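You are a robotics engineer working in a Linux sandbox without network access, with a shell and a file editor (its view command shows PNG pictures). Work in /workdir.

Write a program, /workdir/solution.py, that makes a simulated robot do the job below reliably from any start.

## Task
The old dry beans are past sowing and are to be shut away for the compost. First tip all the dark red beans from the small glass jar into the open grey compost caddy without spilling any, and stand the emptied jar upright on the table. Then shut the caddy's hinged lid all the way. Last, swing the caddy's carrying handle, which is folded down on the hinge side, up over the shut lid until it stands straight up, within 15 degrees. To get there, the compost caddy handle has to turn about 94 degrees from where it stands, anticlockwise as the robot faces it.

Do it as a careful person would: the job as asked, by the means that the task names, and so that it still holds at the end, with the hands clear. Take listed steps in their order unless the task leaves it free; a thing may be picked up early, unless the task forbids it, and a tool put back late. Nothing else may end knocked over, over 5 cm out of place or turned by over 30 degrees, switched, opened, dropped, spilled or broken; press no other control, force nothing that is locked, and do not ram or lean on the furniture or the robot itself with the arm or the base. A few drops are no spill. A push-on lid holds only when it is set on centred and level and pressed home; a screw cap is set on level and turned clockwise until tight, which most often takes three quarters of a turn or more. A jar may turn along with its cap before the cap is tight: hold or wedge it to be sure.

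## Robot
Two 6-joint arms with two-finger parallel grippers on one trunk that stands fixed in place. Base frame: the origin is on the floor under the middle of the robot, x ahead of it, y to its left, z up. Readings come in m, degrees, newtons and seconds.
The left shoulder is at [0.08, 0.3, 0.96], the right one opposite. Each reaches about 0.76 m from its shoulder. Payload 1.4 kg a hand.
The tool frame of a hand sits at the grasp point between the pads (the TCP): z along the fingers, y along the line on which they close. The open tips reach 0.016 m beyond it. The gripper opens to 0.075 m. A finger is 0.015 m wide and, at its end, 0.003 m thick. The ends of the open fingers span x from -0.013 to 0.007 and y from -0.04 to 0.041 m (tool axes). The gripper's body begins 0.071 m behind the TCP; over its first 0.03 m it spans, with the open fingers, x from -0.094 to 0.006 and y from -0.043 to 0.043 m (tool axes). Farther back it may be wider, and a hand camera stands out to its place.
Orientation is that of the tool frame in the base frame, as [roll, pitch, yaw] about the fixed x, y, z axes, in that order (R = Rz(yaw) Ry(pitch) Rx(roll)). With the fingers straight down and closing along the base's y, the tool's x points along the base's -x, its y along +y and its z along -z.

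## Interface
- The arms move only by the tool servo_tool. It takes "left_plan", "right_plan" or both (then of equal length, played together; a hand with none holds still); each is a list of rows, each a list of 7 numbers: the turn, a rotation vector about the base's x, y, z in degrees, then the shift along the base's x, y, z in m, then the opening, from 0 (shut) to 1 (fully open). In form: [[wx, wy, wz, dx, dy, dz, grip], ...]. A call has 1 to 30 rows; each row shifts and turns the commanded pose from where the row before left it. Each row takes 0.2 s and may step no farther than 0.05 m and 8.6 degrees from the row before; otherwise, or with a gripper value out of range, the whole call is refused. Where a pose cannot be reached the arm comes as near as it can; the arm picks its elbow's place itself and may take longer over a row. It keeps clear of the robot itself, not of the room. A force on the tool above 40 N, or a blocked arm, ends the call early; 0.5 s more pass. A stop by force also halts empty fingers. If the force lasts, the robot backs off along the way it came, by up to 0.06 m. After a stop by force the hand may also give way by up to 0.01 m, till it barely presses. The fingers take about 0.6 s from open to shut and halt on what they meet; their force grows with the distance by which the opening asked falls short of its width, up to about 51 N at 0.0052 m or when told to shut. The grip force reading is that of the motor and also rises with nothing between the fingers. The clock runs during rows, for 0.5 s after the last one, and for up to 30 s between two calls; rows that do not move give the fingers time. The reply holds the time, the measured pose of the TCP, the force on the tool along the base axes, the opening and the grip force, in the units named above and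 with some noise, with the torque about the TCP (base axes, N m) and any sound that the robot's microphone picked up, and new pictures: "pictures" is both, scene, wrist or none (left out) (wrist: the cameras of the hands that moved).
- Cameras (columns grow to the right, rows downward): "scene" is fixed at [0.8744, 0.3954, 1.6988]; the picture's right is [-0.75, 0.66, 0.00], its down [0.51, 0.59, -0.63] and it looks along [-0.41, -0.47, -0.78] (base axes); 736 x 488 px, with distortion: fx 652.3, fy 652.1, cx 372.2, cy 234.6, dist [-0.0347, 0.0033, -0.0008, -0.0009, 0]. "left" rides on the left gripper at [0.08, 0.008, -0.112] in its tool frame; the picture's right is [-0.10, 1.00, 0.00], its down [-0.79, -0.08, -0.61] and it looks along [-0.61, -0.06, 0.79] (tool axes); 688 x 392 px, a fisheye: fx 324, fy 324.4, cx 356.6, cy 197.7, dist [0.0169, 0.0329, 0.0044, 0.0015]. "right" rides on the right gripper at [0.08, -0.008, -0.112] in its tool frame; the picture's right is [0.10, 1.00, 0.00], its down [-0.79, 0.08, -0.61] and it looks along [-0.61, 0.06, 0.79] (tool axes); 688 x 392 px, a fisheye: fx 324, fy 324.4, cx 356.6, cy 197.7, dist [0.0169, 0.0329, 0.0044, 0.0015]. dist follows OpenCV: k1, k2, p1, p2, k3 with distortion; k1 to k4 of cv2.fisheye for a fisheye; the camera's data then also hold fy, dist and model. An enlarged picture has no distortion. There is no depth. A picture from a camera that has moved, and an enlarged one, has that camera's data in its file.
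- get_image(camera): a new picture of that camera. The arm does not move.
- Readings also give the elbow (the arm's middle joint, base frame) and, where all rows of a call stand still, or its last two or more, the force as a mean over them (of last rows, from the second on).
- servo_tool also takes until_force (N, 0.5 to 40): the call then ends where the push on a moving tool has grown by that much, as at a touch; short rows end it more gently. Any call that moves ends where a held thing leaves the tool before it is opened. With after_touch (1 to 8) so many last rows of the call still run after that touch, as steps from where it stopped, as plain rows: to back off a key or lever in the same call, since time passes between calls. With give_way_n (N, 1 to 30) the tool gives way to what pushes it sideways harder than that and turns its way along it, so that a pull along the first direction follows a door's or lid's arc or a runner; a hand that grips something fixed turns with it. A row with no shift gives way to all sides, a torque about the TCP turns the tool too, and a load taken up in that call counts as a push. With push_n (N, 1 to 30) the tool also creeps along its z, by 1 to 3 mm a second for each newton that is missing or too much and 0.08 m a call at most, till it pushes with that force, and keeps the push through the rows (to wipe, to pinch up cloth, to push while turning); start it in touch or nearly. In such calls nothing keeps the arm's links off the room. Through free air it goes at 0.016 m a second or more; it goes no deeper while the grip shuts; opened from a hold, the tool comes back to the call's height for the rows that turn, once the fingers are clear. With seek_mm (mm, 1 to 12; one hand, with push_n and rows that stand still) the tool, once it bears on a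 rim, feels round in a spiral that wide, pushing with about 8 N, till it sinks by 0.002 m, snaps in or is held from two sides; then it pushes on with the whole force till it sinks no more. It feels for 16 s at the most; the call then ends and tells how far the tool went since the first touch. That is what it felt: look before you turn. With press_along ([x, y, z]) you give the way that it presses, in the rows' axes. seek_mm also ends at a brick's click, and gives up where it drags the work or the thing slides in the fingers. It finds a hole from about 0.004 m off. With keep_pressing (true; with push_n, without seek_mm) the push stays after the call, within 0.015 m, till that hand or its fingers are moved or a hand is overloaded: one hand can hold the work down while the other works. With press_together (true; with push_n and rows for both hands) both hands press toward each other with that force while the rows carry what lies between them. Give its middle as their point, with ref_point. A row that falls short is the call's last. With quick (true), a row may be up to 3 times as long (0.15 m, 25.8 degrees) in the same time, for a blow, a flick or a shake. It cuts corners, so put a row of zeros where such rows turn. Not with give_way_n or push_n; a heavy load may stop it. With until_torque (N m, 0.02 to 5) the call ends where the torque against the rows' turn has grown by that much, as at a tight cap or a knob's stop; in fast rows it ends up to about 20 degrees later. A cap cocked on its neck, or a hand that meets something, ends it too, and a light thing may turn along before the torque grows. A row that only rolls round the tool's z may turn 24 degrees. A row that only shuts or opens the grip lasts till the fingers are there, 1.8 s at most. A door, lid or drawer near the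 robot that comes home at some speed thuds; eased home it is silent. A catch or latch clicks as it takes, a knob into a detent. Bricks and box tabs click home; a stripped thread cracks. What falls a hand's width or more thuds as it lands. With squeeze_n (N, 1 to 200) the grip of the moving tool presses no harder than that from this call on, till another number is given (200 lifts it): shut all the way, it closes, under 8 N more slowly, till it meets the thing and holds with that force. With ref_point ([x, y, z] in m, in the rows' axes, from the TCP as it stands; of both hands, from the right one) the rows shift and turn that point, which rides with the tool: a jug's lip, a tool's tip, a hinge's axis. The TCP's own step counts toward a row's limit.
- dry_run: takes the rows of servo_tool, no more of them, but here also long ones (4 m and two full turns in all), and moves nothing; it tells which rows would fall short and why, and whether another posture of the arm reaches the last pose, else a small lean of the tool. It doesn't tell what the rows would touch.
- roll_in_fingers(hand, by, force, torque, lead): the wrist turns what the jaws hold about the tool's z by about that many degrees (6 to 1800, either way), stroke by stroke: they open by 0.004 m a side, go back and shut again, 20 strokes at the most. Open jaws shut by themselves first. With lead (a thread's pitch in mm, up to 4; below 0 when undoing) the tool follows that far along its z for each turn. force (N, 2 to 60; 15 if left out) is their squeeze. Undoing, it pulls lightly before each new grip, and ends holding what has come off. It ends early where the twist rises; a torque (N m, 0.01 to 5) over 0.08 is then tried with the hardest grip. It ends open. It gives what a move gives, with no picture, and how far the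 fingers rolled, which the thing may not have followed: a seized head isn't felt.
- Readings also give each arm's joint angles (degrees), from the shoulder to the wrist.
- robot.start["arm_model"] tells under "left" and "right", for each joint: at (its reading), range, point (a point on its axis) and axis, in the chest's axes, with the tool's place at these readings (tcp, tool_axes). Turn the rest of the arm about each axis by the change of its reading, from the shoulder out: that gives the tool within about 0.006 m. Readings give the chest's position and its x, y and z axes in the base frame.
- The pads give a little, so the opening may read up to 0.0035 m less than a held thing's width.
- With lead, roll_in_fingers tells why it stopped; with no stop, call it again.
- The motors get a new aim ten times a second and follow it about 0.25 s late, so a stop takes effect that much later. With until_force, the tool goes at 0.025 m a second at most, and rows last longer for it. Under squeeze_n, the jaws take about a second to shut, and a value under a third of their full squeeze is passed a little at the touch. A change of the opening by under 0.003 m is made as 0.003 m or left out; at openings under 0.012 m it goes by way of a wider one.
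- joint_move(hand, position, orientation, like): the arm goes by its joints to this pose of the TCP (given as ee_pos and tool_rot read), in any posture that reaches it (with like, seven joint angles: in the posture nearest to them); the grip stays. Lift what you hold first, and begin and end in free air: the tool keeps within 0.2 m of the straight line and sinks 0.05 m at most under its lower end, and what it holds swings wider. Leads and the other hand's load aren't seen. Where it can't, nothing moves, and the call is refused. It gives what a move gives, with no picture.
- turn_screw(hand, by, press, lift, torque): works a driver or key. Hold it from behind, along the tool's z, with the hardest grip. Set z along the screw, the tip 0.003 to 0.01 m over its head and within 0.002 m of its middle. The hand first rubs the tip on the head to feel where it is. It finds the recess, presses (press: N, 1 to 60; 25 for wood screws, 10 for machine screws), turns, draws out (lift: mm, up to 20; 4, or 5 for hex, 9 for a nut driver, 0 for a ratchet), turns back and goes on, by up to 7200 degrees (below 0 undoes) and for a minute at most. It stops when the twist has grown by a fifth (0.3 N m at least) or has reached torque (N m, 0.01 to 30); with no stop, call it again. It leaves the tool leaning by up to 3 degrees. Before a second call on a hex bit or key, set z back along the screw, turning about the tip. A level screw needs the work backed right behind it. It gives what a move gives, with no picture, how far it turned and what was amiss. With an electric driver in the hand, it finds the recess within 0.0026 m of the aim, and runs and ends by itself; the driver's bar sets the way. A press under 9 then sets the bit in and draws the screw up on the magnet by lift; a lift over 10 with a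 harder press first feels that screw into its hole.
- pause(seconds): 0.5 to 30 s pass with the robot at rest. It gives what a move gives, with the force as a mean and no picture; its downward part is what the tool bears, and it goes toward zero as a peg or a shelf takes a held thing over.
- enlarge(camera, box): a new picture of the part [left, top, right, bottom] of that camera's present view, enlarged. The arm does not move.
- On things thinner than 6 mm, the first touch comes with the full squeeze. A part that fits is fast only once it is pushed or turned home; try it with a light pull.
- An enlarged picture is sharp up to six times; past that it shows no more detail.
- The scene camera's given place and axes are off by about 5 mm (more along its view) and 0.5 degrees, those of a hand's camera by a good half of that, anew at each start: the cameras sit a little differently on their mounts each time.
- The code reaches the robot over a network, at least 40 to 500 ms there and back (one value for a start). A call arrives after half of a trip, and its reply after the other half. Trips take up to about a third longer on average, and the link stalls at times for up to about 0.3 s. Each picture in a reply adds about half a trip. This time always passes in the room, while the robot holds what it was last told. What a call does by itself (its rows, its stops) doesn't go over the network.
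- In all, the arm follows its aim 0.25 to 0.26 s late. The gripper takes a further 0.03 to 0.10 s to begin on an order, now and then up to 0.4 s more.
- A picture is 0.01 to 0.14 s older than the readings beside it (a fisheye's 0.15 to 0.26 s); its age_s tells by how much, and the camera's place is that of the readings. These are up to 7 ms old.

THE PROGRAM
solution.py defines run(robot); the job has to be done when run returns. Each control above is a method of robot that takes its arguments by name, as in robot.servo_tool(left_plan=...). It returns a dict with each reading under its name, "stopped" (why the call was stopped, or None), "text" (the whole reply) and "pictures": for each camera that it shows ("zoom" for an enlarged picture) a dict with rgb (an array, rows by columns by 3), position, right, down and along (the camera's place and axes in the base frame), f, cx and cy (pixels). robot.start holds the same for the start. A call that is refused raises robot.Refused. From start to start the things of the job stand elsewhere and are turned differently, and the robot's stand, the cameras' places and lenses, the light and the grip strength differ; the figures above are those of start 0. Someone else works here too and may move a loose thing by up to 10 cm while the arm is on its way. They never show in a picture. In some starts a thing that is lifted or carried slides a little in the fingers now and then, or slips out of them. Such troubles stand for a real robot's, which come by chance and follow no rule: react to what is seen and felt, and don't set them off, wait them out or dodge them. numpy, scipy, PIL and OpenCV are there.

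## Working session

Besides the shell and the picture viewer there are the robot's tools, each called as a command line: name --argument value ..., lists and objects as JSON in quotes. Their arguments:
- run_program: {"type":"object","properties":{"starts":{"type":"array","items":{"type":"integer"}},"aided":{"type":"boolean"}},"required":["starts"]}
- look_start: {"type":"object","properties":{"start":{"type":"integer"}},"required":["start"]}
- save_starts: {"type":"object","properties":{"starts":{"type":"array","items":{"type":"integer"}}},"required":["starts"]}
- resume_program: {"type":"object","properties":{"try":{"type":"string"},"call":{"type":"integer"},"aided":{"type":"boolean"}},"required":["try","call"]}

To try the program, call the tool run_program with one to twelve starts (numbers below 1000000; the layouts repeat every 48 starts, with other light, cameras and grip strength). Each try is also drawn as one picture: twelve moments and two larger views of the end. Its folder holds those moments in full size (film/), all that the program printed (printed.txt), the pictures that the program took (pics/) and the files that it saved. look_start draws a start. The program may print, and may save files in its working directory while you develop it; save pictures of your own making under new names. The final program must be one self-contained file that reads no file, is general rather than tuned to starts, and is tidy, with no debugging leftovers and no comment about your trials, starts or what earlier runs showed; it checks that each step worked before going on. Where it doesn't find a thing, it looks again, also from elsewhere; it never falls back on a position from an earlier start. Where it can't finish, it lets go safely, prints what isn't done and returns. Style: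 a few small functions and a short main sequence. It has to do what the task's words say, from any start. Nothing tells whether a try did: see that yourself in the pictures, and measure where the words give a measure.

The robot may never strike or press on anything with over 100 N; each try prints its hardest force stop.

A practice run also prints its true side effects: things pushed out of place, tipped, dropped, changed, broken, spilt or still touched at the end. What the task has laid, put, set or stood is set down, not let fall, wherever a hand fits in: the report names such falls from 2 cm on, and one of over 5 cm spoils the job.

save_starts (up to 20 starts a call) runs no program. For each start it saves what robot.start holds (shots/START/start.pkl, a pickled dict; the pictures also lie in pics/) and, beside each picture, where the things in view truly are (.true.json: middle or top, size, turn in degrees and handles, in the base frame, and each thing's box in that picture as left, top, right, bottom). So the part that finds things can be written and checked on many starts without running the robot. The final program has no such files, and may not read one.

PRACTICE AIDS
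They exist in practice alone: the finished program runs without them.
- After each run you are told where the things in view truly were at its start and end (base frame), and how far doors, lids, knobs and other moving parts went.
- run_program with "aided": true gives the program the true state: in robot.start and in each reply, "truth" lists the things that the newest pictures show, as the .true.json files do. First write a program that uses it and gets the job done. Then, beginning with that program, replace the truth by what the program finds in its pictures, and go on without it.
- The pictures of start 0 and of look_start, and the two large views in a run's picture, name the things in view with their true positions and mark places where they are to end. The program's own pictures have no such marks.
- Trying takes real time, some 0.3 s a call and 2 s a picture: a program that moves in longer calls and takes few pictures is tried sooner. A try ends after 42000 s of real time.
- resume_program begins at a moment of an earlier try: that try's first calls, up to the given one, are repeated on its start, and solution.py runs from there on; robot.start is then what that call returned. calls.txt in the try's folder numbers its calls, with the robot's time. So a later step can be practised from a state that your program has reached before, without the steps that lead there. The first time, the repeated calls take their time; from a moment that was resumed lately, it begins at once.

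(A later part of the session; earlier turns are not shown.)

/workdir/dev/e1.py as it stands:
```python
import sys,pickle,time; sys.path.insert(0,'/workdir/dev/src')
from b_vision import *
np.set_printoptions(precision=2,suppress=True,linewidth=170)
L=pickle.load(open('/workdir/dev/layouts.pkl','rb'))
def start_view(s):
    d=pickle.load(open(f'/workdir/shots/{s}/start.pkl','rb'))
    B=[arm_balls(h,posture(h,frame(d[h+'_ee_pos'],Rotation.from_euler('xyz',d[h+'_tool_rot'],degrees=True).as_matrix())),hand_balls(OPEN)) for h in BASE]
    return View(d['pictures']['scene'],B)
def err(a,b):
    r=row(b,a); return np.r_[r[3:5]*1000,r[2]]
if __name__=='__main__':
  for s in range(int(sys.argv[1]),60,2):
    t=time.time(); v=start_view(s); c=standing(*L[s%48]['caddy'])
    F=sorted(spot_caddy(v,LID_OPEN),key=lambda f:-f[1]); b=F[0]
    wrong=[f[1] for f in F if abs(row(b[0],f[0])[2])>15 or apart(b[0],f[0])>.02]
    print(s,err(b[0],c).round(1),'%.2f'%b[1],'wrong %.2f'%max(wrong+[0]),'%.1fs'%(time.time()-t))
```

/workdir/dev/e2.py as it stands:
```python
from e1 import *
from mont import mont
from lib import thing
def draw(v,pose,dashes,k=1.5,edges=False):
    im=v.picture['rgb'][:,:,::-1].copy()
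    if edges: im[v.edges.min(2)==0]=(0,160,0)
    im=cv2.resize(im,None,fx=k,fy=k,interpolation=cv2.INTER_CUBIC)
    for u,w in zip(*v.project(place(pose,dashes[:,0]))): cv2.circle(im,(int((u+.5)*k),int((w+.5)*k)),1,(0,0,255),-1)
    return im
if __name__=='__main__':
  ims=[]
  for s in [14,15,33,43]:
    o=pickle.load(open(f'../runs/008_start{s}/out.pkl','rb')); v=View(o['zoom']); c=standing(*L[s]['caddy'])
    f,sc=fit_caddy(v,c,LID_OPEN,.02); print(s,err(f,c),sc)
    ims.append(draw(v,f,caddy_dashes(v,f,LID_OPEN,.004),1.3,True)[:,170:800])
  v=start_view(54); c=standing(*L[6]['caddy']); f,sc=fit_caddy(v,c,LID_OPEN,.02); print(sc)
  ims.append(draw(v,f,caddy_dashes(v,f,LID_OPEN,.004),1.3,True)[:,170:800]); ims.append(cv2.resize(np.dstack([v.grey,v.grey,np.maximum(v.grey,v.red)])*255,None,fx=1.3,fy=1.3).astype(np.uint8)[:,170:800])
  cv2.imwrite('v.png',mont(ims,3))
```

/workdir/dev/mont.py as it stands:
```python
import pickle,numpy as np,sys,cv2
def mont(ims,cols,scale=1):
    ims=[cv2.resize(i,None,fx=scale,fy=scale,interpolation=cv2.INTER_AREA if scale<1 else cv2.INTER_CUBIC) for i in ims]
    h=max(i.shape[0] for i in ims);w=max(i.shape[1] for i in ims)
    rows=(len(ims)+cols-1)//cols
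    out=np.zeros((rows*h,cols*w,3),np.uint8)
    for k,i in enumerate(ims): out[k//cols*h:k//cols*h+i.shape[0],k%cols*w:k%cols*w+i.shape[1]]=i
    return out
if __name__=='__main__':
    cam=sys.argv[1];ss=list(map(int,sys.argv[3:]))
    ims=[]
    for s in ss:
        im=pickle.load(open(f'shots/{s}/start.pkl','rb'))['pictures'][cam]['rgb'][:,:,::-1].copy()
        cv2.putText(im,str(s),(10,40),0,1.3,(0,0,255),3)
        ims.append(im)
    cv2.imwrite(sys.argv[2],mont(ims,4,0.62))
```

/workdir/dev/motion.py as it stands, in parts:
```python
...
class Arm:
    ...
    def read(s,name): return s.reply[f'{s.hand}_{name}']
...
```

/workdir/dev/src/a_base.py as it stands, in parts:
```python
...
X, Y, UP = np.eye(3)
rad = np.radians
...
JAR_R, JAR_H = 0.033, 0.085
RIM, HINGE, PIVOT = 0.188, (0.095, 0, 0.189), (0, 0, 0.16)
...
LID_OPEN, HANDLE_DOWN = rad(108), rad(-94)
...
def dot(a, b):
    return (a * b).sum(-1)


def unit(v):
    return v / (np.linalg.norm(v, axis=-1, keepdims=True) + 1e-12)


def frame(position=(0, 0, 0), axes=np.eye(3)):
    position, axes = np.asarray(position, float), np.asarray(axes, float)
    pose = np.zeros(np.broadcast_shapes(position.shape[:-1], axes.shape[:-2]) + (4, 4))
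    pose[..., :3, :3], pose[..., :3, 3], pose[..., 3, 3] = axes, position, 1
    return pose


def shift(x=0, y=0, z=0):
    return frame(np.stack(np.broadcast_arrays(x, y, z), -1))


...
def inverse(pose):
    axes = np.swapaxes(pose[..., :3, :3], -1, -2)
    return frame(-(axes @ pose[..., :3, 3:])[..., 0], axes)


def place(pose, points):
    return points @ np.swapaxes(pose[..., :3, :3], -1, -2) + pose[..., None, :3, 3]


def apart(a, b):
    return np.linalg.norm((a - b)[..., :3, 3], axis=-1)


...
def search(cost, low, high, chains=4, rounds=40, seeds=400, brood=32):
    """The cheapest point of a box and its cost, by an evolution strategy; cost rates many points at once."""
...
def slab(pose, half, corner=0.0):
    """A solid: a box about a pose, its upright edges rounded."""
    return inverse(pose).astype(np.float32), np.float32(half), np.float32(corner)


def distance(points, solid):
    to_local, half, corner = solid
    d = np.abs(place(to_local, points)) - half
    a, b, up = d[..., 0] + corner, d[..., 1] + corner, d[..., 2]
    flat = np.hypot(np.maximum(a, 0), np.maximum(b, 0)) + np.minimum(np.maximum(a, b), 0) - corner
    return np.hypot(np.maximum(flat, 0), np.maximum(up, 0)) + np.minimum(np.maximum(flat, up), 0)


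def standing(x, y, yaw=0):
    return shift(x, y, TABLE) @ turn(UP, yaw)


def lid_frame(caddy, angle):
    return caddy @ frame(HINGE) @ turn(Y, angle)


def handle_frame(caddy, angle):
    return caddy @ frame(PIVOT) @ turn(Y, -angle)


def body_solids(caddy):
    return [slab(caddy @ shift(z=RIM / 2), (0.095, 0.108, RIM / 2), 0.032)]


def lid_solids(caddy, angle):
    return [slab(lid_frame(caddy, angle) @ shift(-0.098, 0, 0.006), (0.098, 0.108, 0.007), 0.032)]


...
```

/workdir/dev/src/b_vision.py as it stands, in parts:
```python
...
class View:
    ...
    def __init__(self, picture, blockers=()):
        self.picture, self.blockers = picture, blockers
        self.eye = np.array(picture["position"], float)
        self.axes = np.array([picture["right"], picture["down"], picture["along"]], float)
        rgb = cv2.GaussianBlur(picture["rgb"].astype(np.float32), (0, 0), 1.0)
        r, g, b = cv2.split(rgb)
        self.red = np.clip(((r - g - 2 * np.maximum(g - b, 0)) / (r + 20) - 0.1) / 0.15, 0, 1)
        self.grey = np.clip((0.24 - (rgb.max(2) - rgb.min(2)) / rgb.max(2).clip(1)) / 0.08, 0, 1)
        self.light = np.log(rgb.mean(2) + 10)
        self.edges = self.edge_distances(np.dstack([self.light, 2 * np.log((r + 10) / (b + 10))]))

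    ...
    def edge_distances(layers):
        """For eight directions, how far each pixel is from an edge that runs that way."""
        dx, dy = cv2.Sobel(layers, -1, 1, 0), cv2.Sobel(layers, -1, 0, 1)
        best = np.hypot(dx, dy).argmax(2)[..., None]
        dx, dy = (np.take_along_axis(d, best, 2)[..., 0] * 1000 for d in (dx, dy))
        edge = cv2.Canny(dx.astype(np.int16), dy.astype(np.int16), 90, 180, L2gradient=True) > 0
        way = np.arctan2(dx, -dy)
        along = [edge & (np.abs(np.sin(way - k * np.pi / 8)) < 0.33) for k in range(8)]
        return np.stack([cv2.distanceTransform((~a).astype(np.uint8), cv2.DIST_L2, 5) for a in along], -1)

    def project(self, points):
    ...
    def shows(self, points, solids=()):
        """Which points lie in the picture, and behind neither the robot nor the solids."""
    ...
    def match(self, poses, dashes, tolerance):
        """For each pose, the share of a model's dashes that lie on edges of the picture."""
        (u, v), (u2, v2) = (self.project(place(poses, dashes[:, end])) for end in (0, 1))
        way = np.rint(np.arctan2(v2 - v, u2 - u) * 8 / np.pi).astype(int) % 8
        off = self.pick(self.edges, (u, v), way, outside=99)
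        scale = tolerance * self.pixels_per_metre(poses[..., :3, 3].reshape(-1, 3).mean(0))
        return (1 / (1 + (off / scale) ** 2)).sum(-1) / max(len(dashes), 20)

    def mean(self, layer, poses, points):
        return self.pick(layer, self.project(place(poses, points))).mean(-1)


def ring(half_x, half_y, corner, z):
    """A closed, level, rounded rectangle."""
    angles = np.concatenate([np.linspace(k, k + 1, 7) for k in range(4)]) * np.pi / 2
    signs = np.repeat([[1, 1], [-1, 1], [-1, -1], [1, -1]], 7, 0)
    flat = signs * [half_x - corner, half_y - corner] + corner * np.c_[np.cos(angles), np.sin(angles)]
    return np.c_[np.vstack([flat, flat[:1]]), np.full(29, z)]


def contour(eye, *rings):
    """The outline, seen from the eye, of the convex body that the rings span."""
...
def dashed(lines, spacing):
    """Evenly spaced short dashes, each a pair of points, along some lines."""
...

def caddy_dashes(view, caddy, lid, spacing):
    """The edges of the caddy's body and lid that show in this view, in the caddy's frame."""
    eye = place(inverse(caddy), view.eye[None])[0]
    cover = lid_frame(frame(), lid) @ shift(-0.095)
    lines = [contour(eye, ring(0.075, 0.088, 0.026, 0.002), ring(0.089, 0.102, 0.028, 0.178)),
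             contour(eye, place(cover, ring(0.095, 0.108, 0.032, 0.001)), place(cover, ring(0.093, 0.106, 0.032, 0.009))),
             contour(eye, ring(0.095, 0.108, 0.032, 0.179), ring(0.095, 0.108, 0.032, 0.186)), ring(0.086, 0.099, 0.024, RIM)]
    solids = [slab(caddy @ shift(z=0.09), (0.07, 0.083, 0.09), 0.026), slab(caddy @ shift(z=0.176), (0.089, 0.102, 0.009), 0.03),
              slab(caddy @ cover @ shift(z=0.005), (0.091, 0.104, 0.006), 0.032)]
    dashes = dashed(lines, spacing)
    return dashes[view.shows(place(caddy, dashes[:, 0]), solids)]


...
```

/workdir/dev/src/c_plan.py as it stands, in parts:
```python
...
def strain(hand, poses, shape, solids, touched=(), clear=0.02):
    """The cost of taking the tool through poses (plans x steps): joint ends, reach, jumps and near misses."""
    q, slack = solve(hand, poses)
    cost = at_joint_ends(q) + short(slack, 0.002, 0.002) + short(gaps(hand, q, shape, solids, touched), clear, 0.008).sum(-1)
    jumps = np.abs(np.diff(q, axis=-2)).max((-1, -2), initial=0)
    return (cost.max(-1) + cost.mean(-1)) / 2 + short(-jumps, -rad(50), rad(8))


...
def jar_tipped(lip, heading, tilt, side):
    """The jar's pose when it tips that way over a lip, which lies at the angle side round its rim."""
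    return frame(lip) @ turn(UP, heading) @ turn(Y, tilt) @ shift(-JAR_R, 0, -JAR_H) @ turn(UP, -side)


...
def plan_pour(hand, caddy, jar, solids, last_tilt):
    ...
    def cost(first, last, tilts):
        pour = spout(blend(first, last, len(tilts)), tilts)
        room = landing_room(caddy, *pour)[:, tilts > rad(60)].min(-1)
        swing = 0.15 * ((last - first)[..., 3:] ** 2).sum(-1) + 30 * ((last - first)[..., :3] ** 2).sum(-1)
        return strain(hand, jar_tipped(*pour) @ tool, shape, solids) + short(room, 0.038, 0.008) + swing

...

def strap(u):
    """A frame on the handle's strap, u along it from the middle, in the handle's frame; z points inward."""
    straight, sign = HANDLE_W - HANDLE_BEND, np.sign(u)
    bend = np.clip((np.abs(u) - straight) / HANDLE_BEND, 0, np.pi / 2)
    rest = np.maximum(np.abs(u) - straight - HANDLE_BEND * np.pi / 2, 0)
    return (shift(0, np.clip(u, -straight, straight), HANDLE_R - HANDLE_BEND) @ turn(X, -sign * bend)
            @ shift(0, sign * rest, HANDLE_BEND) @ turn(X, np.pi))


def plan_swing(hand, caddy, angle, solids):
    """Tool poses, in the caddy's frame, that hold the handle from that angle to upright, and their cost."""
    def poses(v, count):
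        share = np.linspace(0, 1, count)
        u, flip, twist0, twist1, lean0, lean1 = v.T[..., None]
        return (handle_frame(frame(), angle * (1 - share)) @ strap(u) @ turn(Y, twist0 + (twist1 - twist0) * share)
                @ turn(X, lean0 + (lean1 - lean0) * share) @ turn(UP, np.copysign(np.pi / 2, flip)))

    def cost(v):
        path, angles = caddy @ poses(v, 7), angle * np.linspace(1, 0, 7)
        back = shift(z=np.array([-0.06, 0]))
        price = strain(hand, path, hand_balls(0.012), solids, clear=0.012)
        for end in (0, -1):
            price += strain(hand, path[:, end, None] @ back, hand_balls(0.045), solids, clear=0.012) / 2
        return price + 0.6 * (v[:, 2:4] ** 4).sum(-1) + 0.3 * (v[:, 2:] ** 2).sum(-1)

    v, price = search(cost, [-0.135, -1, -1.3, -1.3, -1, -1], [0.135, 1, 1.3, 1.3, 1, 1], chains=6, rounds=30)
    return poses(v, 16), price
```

```bash
cd /workdir/dev/src; python - <<'E'
s=open('b_vision.py').read()
s=s[:s.index('def caddy_dashes')]
s=s.replace('''        self.grey = np.clip((0.24 - (rgb.max(2) - rgb.min(2)) / rgb.max(2).clip(1)) / 0.08, 0, 1)
''','''        self.grey = np.clip((0.2 - (np.maximum(r, g) - b) / (rgb.max(2) + 1)) / 0.08, 0, 1)
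''')
s=s.replace('''        edge = cv2.Canny(dx.astype(np.int16), dy.astype(np.int16), 90, 180, L2gradient=True) > 0
''','''        strong = max(180.0, 3.0 * float(np.median(np.hypot(dx, dy))))
        edge = cv2.Canny(dx.astype(np.int16), dy.astype(np.int16), strong / 2, strong, L2gradient=True) > 0
''')
s+='''def fit(view, pose, dashes_at, slack, swivel, bonus=lambda poses: 0):
    """The pose near a guess at which a model matches best, and its score.

    The model may shift by slack and turn by swivel (each along its x, y, z); the second pass is a finer one.
    """
    for share, tolerance in ((1, 0.004), (0.3, 0.0015)):
        dashes = dashes_at(pose)
        if len(dashes) < 8:
            return pose, 0.0
        middle = frame(dashes[:, 0].mean(0))

        def moved(v):
            return pose @ middle @ frame(v[..., :3], Rotation.from_rotvec(v[..., 3:]).as_matrix()) @ inverse(middle)

        def cost(v):
            poses = moved(v)
            return 0.02 * ((v / (box + 1e-9)) ** 2).sum(-1) - view.match(poses, dashes, tolerance) - bonus(poses)

        box = share * np.r_[slack, swivel]
        v, price = search(cost, -box, box, chains=2, rounds=18)
        pose = moved(v)
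    return pose, -price


def handle_lines(eye, angle):
    """Both edges of the handle's strap, seen from the eye, in the caddy's frame."""
    at = handle_frame(frame(), angle) @ strap(np.linspace(-0.225, 0.225, 91))
    across = unit(np.cross(at[:, :3, 1], eye - at[:, :3, 3]))
    half = np.hypot(0.006 * dot(across, at[:, :3, 0]), 0.003 * dot(across, at[:, :3, 2]))[:, None]
    return [at[:, :3, 3] + half * across, at[:, :3, 3] - half * across]


def caddy_dashes(view, caddy, lid, handle, spacing=0.012, body=True):
    """The edges of the caddy that show in this view, in its own frame; the handle's if its angle is given."""
    eye = place(inverse(caddy), view.eye[None])[0]
    cover = lid_frame(frame(), lid) @ shift(-0.095)
    lines = [] if handle is None else handle_lines(eye, handle)
    if body:
        lines += [contour(eye, ring(0.075, 0.088, 0.028, 0.002), ring(0.089, 0.102, 0.03, 0.178)),
                  contour(eye, place(cover, ring(0.095, 0.108, 0.036, 0.001)), place(cover, ring(0.093, 0.106, 0.036, 0.009))),
                  contour(eye, ring(0.095, 0.108, 0.036, 0.181), ring(0.095, 0.108, 0.036, 0.186)), ring(0.087, 0.1, 0.028, RIM)]
    solids = [slab(caddy @ shift(z=0.09), (0.07, 0.083, 0.09), 0.026), slab(caddy @ shift(z=0.176), (0.089, 0.102, 0.009), 0.03),
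              slab(caddy @ cover @ shift(z=0.005), (0.091, 0.104, 0.006), 0.034)]
    dashes = dashed(lines, spacing)
    return dashes[view.shows(place(caddy, dashes[:, 0]), solids)]


def fit_caddy(view, caddy, lid, handle):
    return fit(view, caddy, lambda pose: caddy_dashes(view, pose, lid, handle), [0.02, 0.02, 0], [0, 0, 0.15])


def spot_caddy(view, lid, handle):
    """The likeliest pose of the caddy anywhere before the robot, and its score."""
    x, y = (c.ravel() for c in np.meshgrid(np.arange(0.25, 0.85, 0.012), np.arange(-0.5, 0.5, 0.012)))
    inner = np.vstack([ring(0.06, 0.06, 0.06, z)[:28:4] for z in (0.03, 0.1, 0.17)])
    grey = view.mean(view.grey, standing(x, y), inner)
    likely = np.argsort(-grey)[:max(400, (grey > 0.85).sum())]
    found, blockers, view.blockers = [], view.blockers, ()
    for yaw in rad(np.arange(0, 360, 10)):
        poses = standing(x[likely], y[likely], yaw)
        scores = view.match(poses, caddy_dashes(view, standing(0.55, 0, yaw), lid, handle, 0.02), 0.006)
        found.append((scores.max(), poses[scores.argmax()]))
    view.blockers = blockers
    found.sort(key=lambda one: -one[0])
    return [fit_caddy(view, pose, lid, handle) for _, pose in found[:6]]


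BEANS = np.vstack([ring(0.02, 0.02, 0.02, z)[:28:3] for z in (0.015, 0.03)])


def jar_dashes(view, jar, solids=()):
    eye = place(inverse(jar), view.eye[None])[0]
    foot, rim = ring(JAR_R, JAR_R, JAR_R, 0.002), ring(JAR_R, JAR_R, JAR_R, JAR_H)
    dashes = dashed([contour(eye, foot, rim), ring(0.031, 0.031, 0.031, JAR_H)], 0.004)
    return dashes[view.shows(place(jar, dashes[:, 0]), solids)]


def fit_jar(view, jar, solids, slack, swivel):
    """The pose of the jar with its beans near a guess, and its score."""
    beans = BEANS[view.shows(place(jar, BEANS), solids)]
    redness = (lambda poses: 0.4 * view.mean(view.red, poses, beans)) if len(beans) else (lambda poses: 0)
    return fit(view, jar, lambda pose: jar_dashes(view, pose, solids), slack, swivel, redness)


def spot_jar(view, solids):
    """The likeliest pose of the jar of beans anywhere on the table, and its score."""
    poses = standing(*(c.ravel() for c in np.meshgrid(np.arange(0.1, 1.0, 0.008), np.arange(-0.9, 0.7, 0.008))))
    red = view.mean(view.red, poses, BEANS)
    red[distance(poses[:, :3, 3] + 0.04 * UP, solids[0]) < 0.01] = 0
    found = [(poses[0], 0.0)]
    while red.max() > 0.15 and len(found) < 4:
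        best = poses[red.argmax()]
        found.append(fit_jar(view, best, solids, [0.03, 0.03, 0], [0, 0, 0]))
        red[apart(poses, best) < 0.06] = 0
    return found
'''
open('b_vision.py','w').write(s)
p=open('c_plan.py').read()
i,j=p.index('def strap'),p.index('def plan_swing')
st=p[i:j]; p=p[:i]+p[j:]
p=p.replace("return strain(hand, jar_tipped(*pour) @ tool, shape, solids) +","return strain(hand, jar_tipped(*pour) @ tool, shape, solids, clear=0.028) +")
open('c_plan.py','w').write(p)
a=open('a_base.py').read()
a=a.replace('def body_solids',st+'def body_solids')
open('a_base.py','w').write(a)
E
cd ..; python - <<'E'
s=open('e1.py').read()
s=s.replace("spot_caddy(v,LID_OPEN)","spot_caddy(v,LID_OPEN,HANDLE_DOWN)")
s=s.replace("    print(s,","    J=sorted(spot_jar(v,body_solids(b[0])+lid_solids(b[0],LID_OPEN)),key=lambda f:-f[1])\n    print(s,")
s=s.replace("'%.1fs'%(time.time()-t))","'J',err(J[0][0],standing(*L[s%48]['jar']))[:2].round(),np.array([j[1] for j in J[:-1]]))")
s=s.replace("err(b[0],c).round(1)","err(b[0],c).round()").replace("'wrong %.2f'","'%.2f'")
open('e1.py','w').write(s)
E
export OMP_NUM_THREADS=1 OPENBLAS_NUM_THREADS=1; python e1.py 0 > a.txt & python e1.py 1 > b.txt; wait; sort -n a.txt b.txt | tr -s ' ' | paste - - 
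```

```text
0 [11. 6. -0.] 0.56 0.39 J [8. 6.] [0.97]	1 [ 5. -5. -0.] 0.51 0.36 J [-1. -7.] [0.78]
2 [ 7. -6. -1.] 0.55 0.37 J [ 7. -14.] [0.71]	3 [1. 3. 1.] 0.58 0.38 J [2. 5.] [0.81]
4 [-2. 2. -1.] 0.53 0.40 J [-6. -1.] [0.89]	5 [-4. 6. -1.] 0.50 0.31 J [-5. 3.] [0.9]
6 [ 4. -3. 1.] 0.53 0.33 J [ 8. -7.] [0.88]	7 [ 3. -8. 0.] 0.52 0.38 J [ 3. -7.] [0.85]
8 [ 5. 0. -0.] 0.51 0.35 J [0. 1.] [0.87]	9 [-14. -9. -0.] 0.55 0.33 J [-17. -3.] [1.]
10 [ 4. -1. -0.] 0.55 0.38 J [ 3. -1.] [0.91]	11 [-9. 3. 2.] 0.56 0.52 J [-8. 6.] [0.83]
12 [ 2. -8. 1.] 0.53 0.46 J [ 9. -6.] [0.45]	13 [-7. 12. -0.] 0.51 0.37 J [-10. 15.] [0.63]
14 [-7. 4. 1.] 0.61 0.36 J [-7. 3.] [0.92]	15 [-4. -9. -0.] 0.46 0.34 J [-4. -7.] [0.81]
16 [2. 6. 1.] 0.48 0.29 J [5. 9.] [0.88]	17 [-12. -5. 0.] 0.52 0.43 J [-12. -4.] [0.88]
18 [-1. 6. -2.] 0.44 0.35 J [-1. 4.] [0.97]	19 [13. -2. 1.] 0.55 0.42 J [14. -0.] [0.99 0.81]
20 [ 3. 5. -0.] 0.53 0.36 J [1. 6.] [0.79]	21 [ 8. 4. -0.] 0.55 0.33 J [6. 4.] [0.88]
22 [ 5. -12. 2.] 0.48 0.26 J [-3. -6.] [0.95]	23 [-5. -0. -1.] 0.56 0.34 J [-6. 2.] [0.88]
24 [-4. -8. -1.] 0.53 0.37 J [-11. -9.] [0.99]	25 [ -3. -12. -1.] 0.50 0.32 J [ -5. -11.] [0.91 0.39]
26 [-3. 3. -0.] 0.50 0.35 J [1. 4.] [0.8]	27 [ 2. 11. 0.] 0.57 0.40 J [ 3. 13.] [0.82]
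28 [-3. -1. 1.] 0.62 0.38 J [-2. 4.] [0.87]	29 [7. 8. 0.] 0.47 0.30 J [ 5. 11.] [0.67]
30 [ 2. -13. 1.] 0.52 0.41 J [ 4. -10.] [0.91]	31 [-15. 1. 0.] 0.59 0.32 J [-15. 1.] [0.93]
32 [ 2. -6. -1.] 0.51 0.32 J [ 4. -4.] [0.88]	33 [-5. -3. 1.] 0.53 0.37 J [-5. -7.] [0.88]
34 [-0. 4. 0.] 0.55 0.36 J [-5. 10.] [0.86]	35 [ 1. -9. -0.] 0.54 0.37 J [ 0. -4.] [0.96]
36 [-8. 3. -0.] 0.51 0.33 J [-11. 7.] [0.91 0.61]	37 [-4. -3. 0.] 0.53 0.36 J [-2. -3.] [0.88]
38 [-8. -5. 0.] 0.46 0.33 J [-12. -7.] [0.84]	39 [ 3. -3. -1.] 0.56 0.40 J [-5. 0.] [0.83]
40 [-12. -5. 0.] 0.65 0.47 J [-20. -9.] [0.81]	41 [-0. -3. -1.] 0.53 0.37 J [-0. -4.] [0.88]
42 [11. -4. 0.] 0.53 0.36 J [13. -3.] [0.85]	43 [ 2. -6. 0.] 0.56 0.33 J [-0. -4.] [0.88]
44 [ 6. -1. 0.] 0.60 0.24 J [-534. -749.] []	45 [ -2. -11. -1.] 0.53 0.40 J [ -4. -12.] [0.92]
46 [ -3. -21. 1.] 0.59 0.38 J [ -2. -16.] [0.96]	47 [-1. -8. -0.] 0.61 0.44 J [ 0. -6.] [0.9]
48 [ 2. 7. -1.] 0.53 0.36 J [-5. 6.] [0.92]	49 [-2. -1. 1.] 0.57 0.33 J [-5. -2.] [0.84]
50 [ 0. -6. -0.] 0.52 0.45 J [ 2. -10.] [0.95]	51 [-17. -3. 0.] 0.47 0.34 J [-18. -10.] [0.88]
52 [ -1. -11. 0.] 0.58 0.40 J [-2. -9.] [0.85]	53 [-1. 7. -1.] 0.56 0.38 J [-1. 8.] [0.89]
54 [-28. 18. 3.] 0.41 0.29 J [-23. 16.] [0.89 0.25]	55 [6. 1. 1.] 0.53 0.39 J [11. 3.] [1.03]
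56 [ 2. -4. -0.] 0.51 0.36 J [-1. -3.] [0.78]	57 [-0. -6. 1.] 0.59 0.42 J [ 1. -14.] [0.88]
58 [-6. -0. -0.] 0.55 0.39 J [-7. -2.] [0.86]	59 [-2. -3. 0.] 0.53 0.50 J [-7. -0.] [0.86]
```

```bash
cd /workdir/dev; cat > e4.py <<'E'
from e2 import *
ims=[];reds=[]
for s in (44,12,13,29,2,19,36,25):
    v=start_view(s); j=standing(*L[s%48]['jar']); u,w=v.project(j[:3,3]+[0,0,.04]); k=4
    M=np.array([[k,0,120-k*u],[0,k,120-k*w]])
    ims.append(cv2.warpAffine(v.picture['rgb'][:,:,::-1].copy(),M,(240,240),flags=cv2.INTER_CUBIC)); reds.append(cv2.warpAffine(np.dstack([v.red*255]*3).astype(np.uint8),M,(240,240)))
    print(s,v.picture['rgb'][int(w)+2:int(w)+10,int(u)-6:int(u)+6].reshape(-1,3).mean(0), [(f[0][:2,3],round(f[1],2)) for f in spot_jar(v,body_solids(standing(*L[s%48]['caddy'])))[1:]])
cv2.imwrite('v.png',mont(ims+reds,8))
E
python e4.py
```

```text
44 [112.0208 119.1458 125.1562] []
12 [126.1667 116.7812 117.1042] [(array([ 0.5962, -0.0998]), np.float64(0.21))]
13 [174.3542 133.5104 129.0104] [(array([ 0.4214, -0.2851]), np.float64(0.62))]
29 [146.7812 100.9271  94.4792] [(array([ 0.7738, -0.0323]), np.float64(0.68))]
2 [120.4062  89.625   92.6458] [(array([ 0.7751, -0.0755]), np.float64(0.7))]
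19 [132.3958  69.3438  68.5208] [(array([ 0.6216, -0.1991]), np.float64(0.99)), (array([ 0.611 , -0.2001]), np.float64(0.78))]
36 [95.4479 71.6562 72.4896] [(array([ 0.6304, -0.2747]), np.float64(0.93)), (array([ 0.6189, -0.2747]), np.float64(0.61))]
25 [83.9167 54.0833 53.    ] [(array([ 0.5999, -0.044 ]), np.float64(0.91)), (array([1.0074, 0.2703]), np.float64(0.39))]
```

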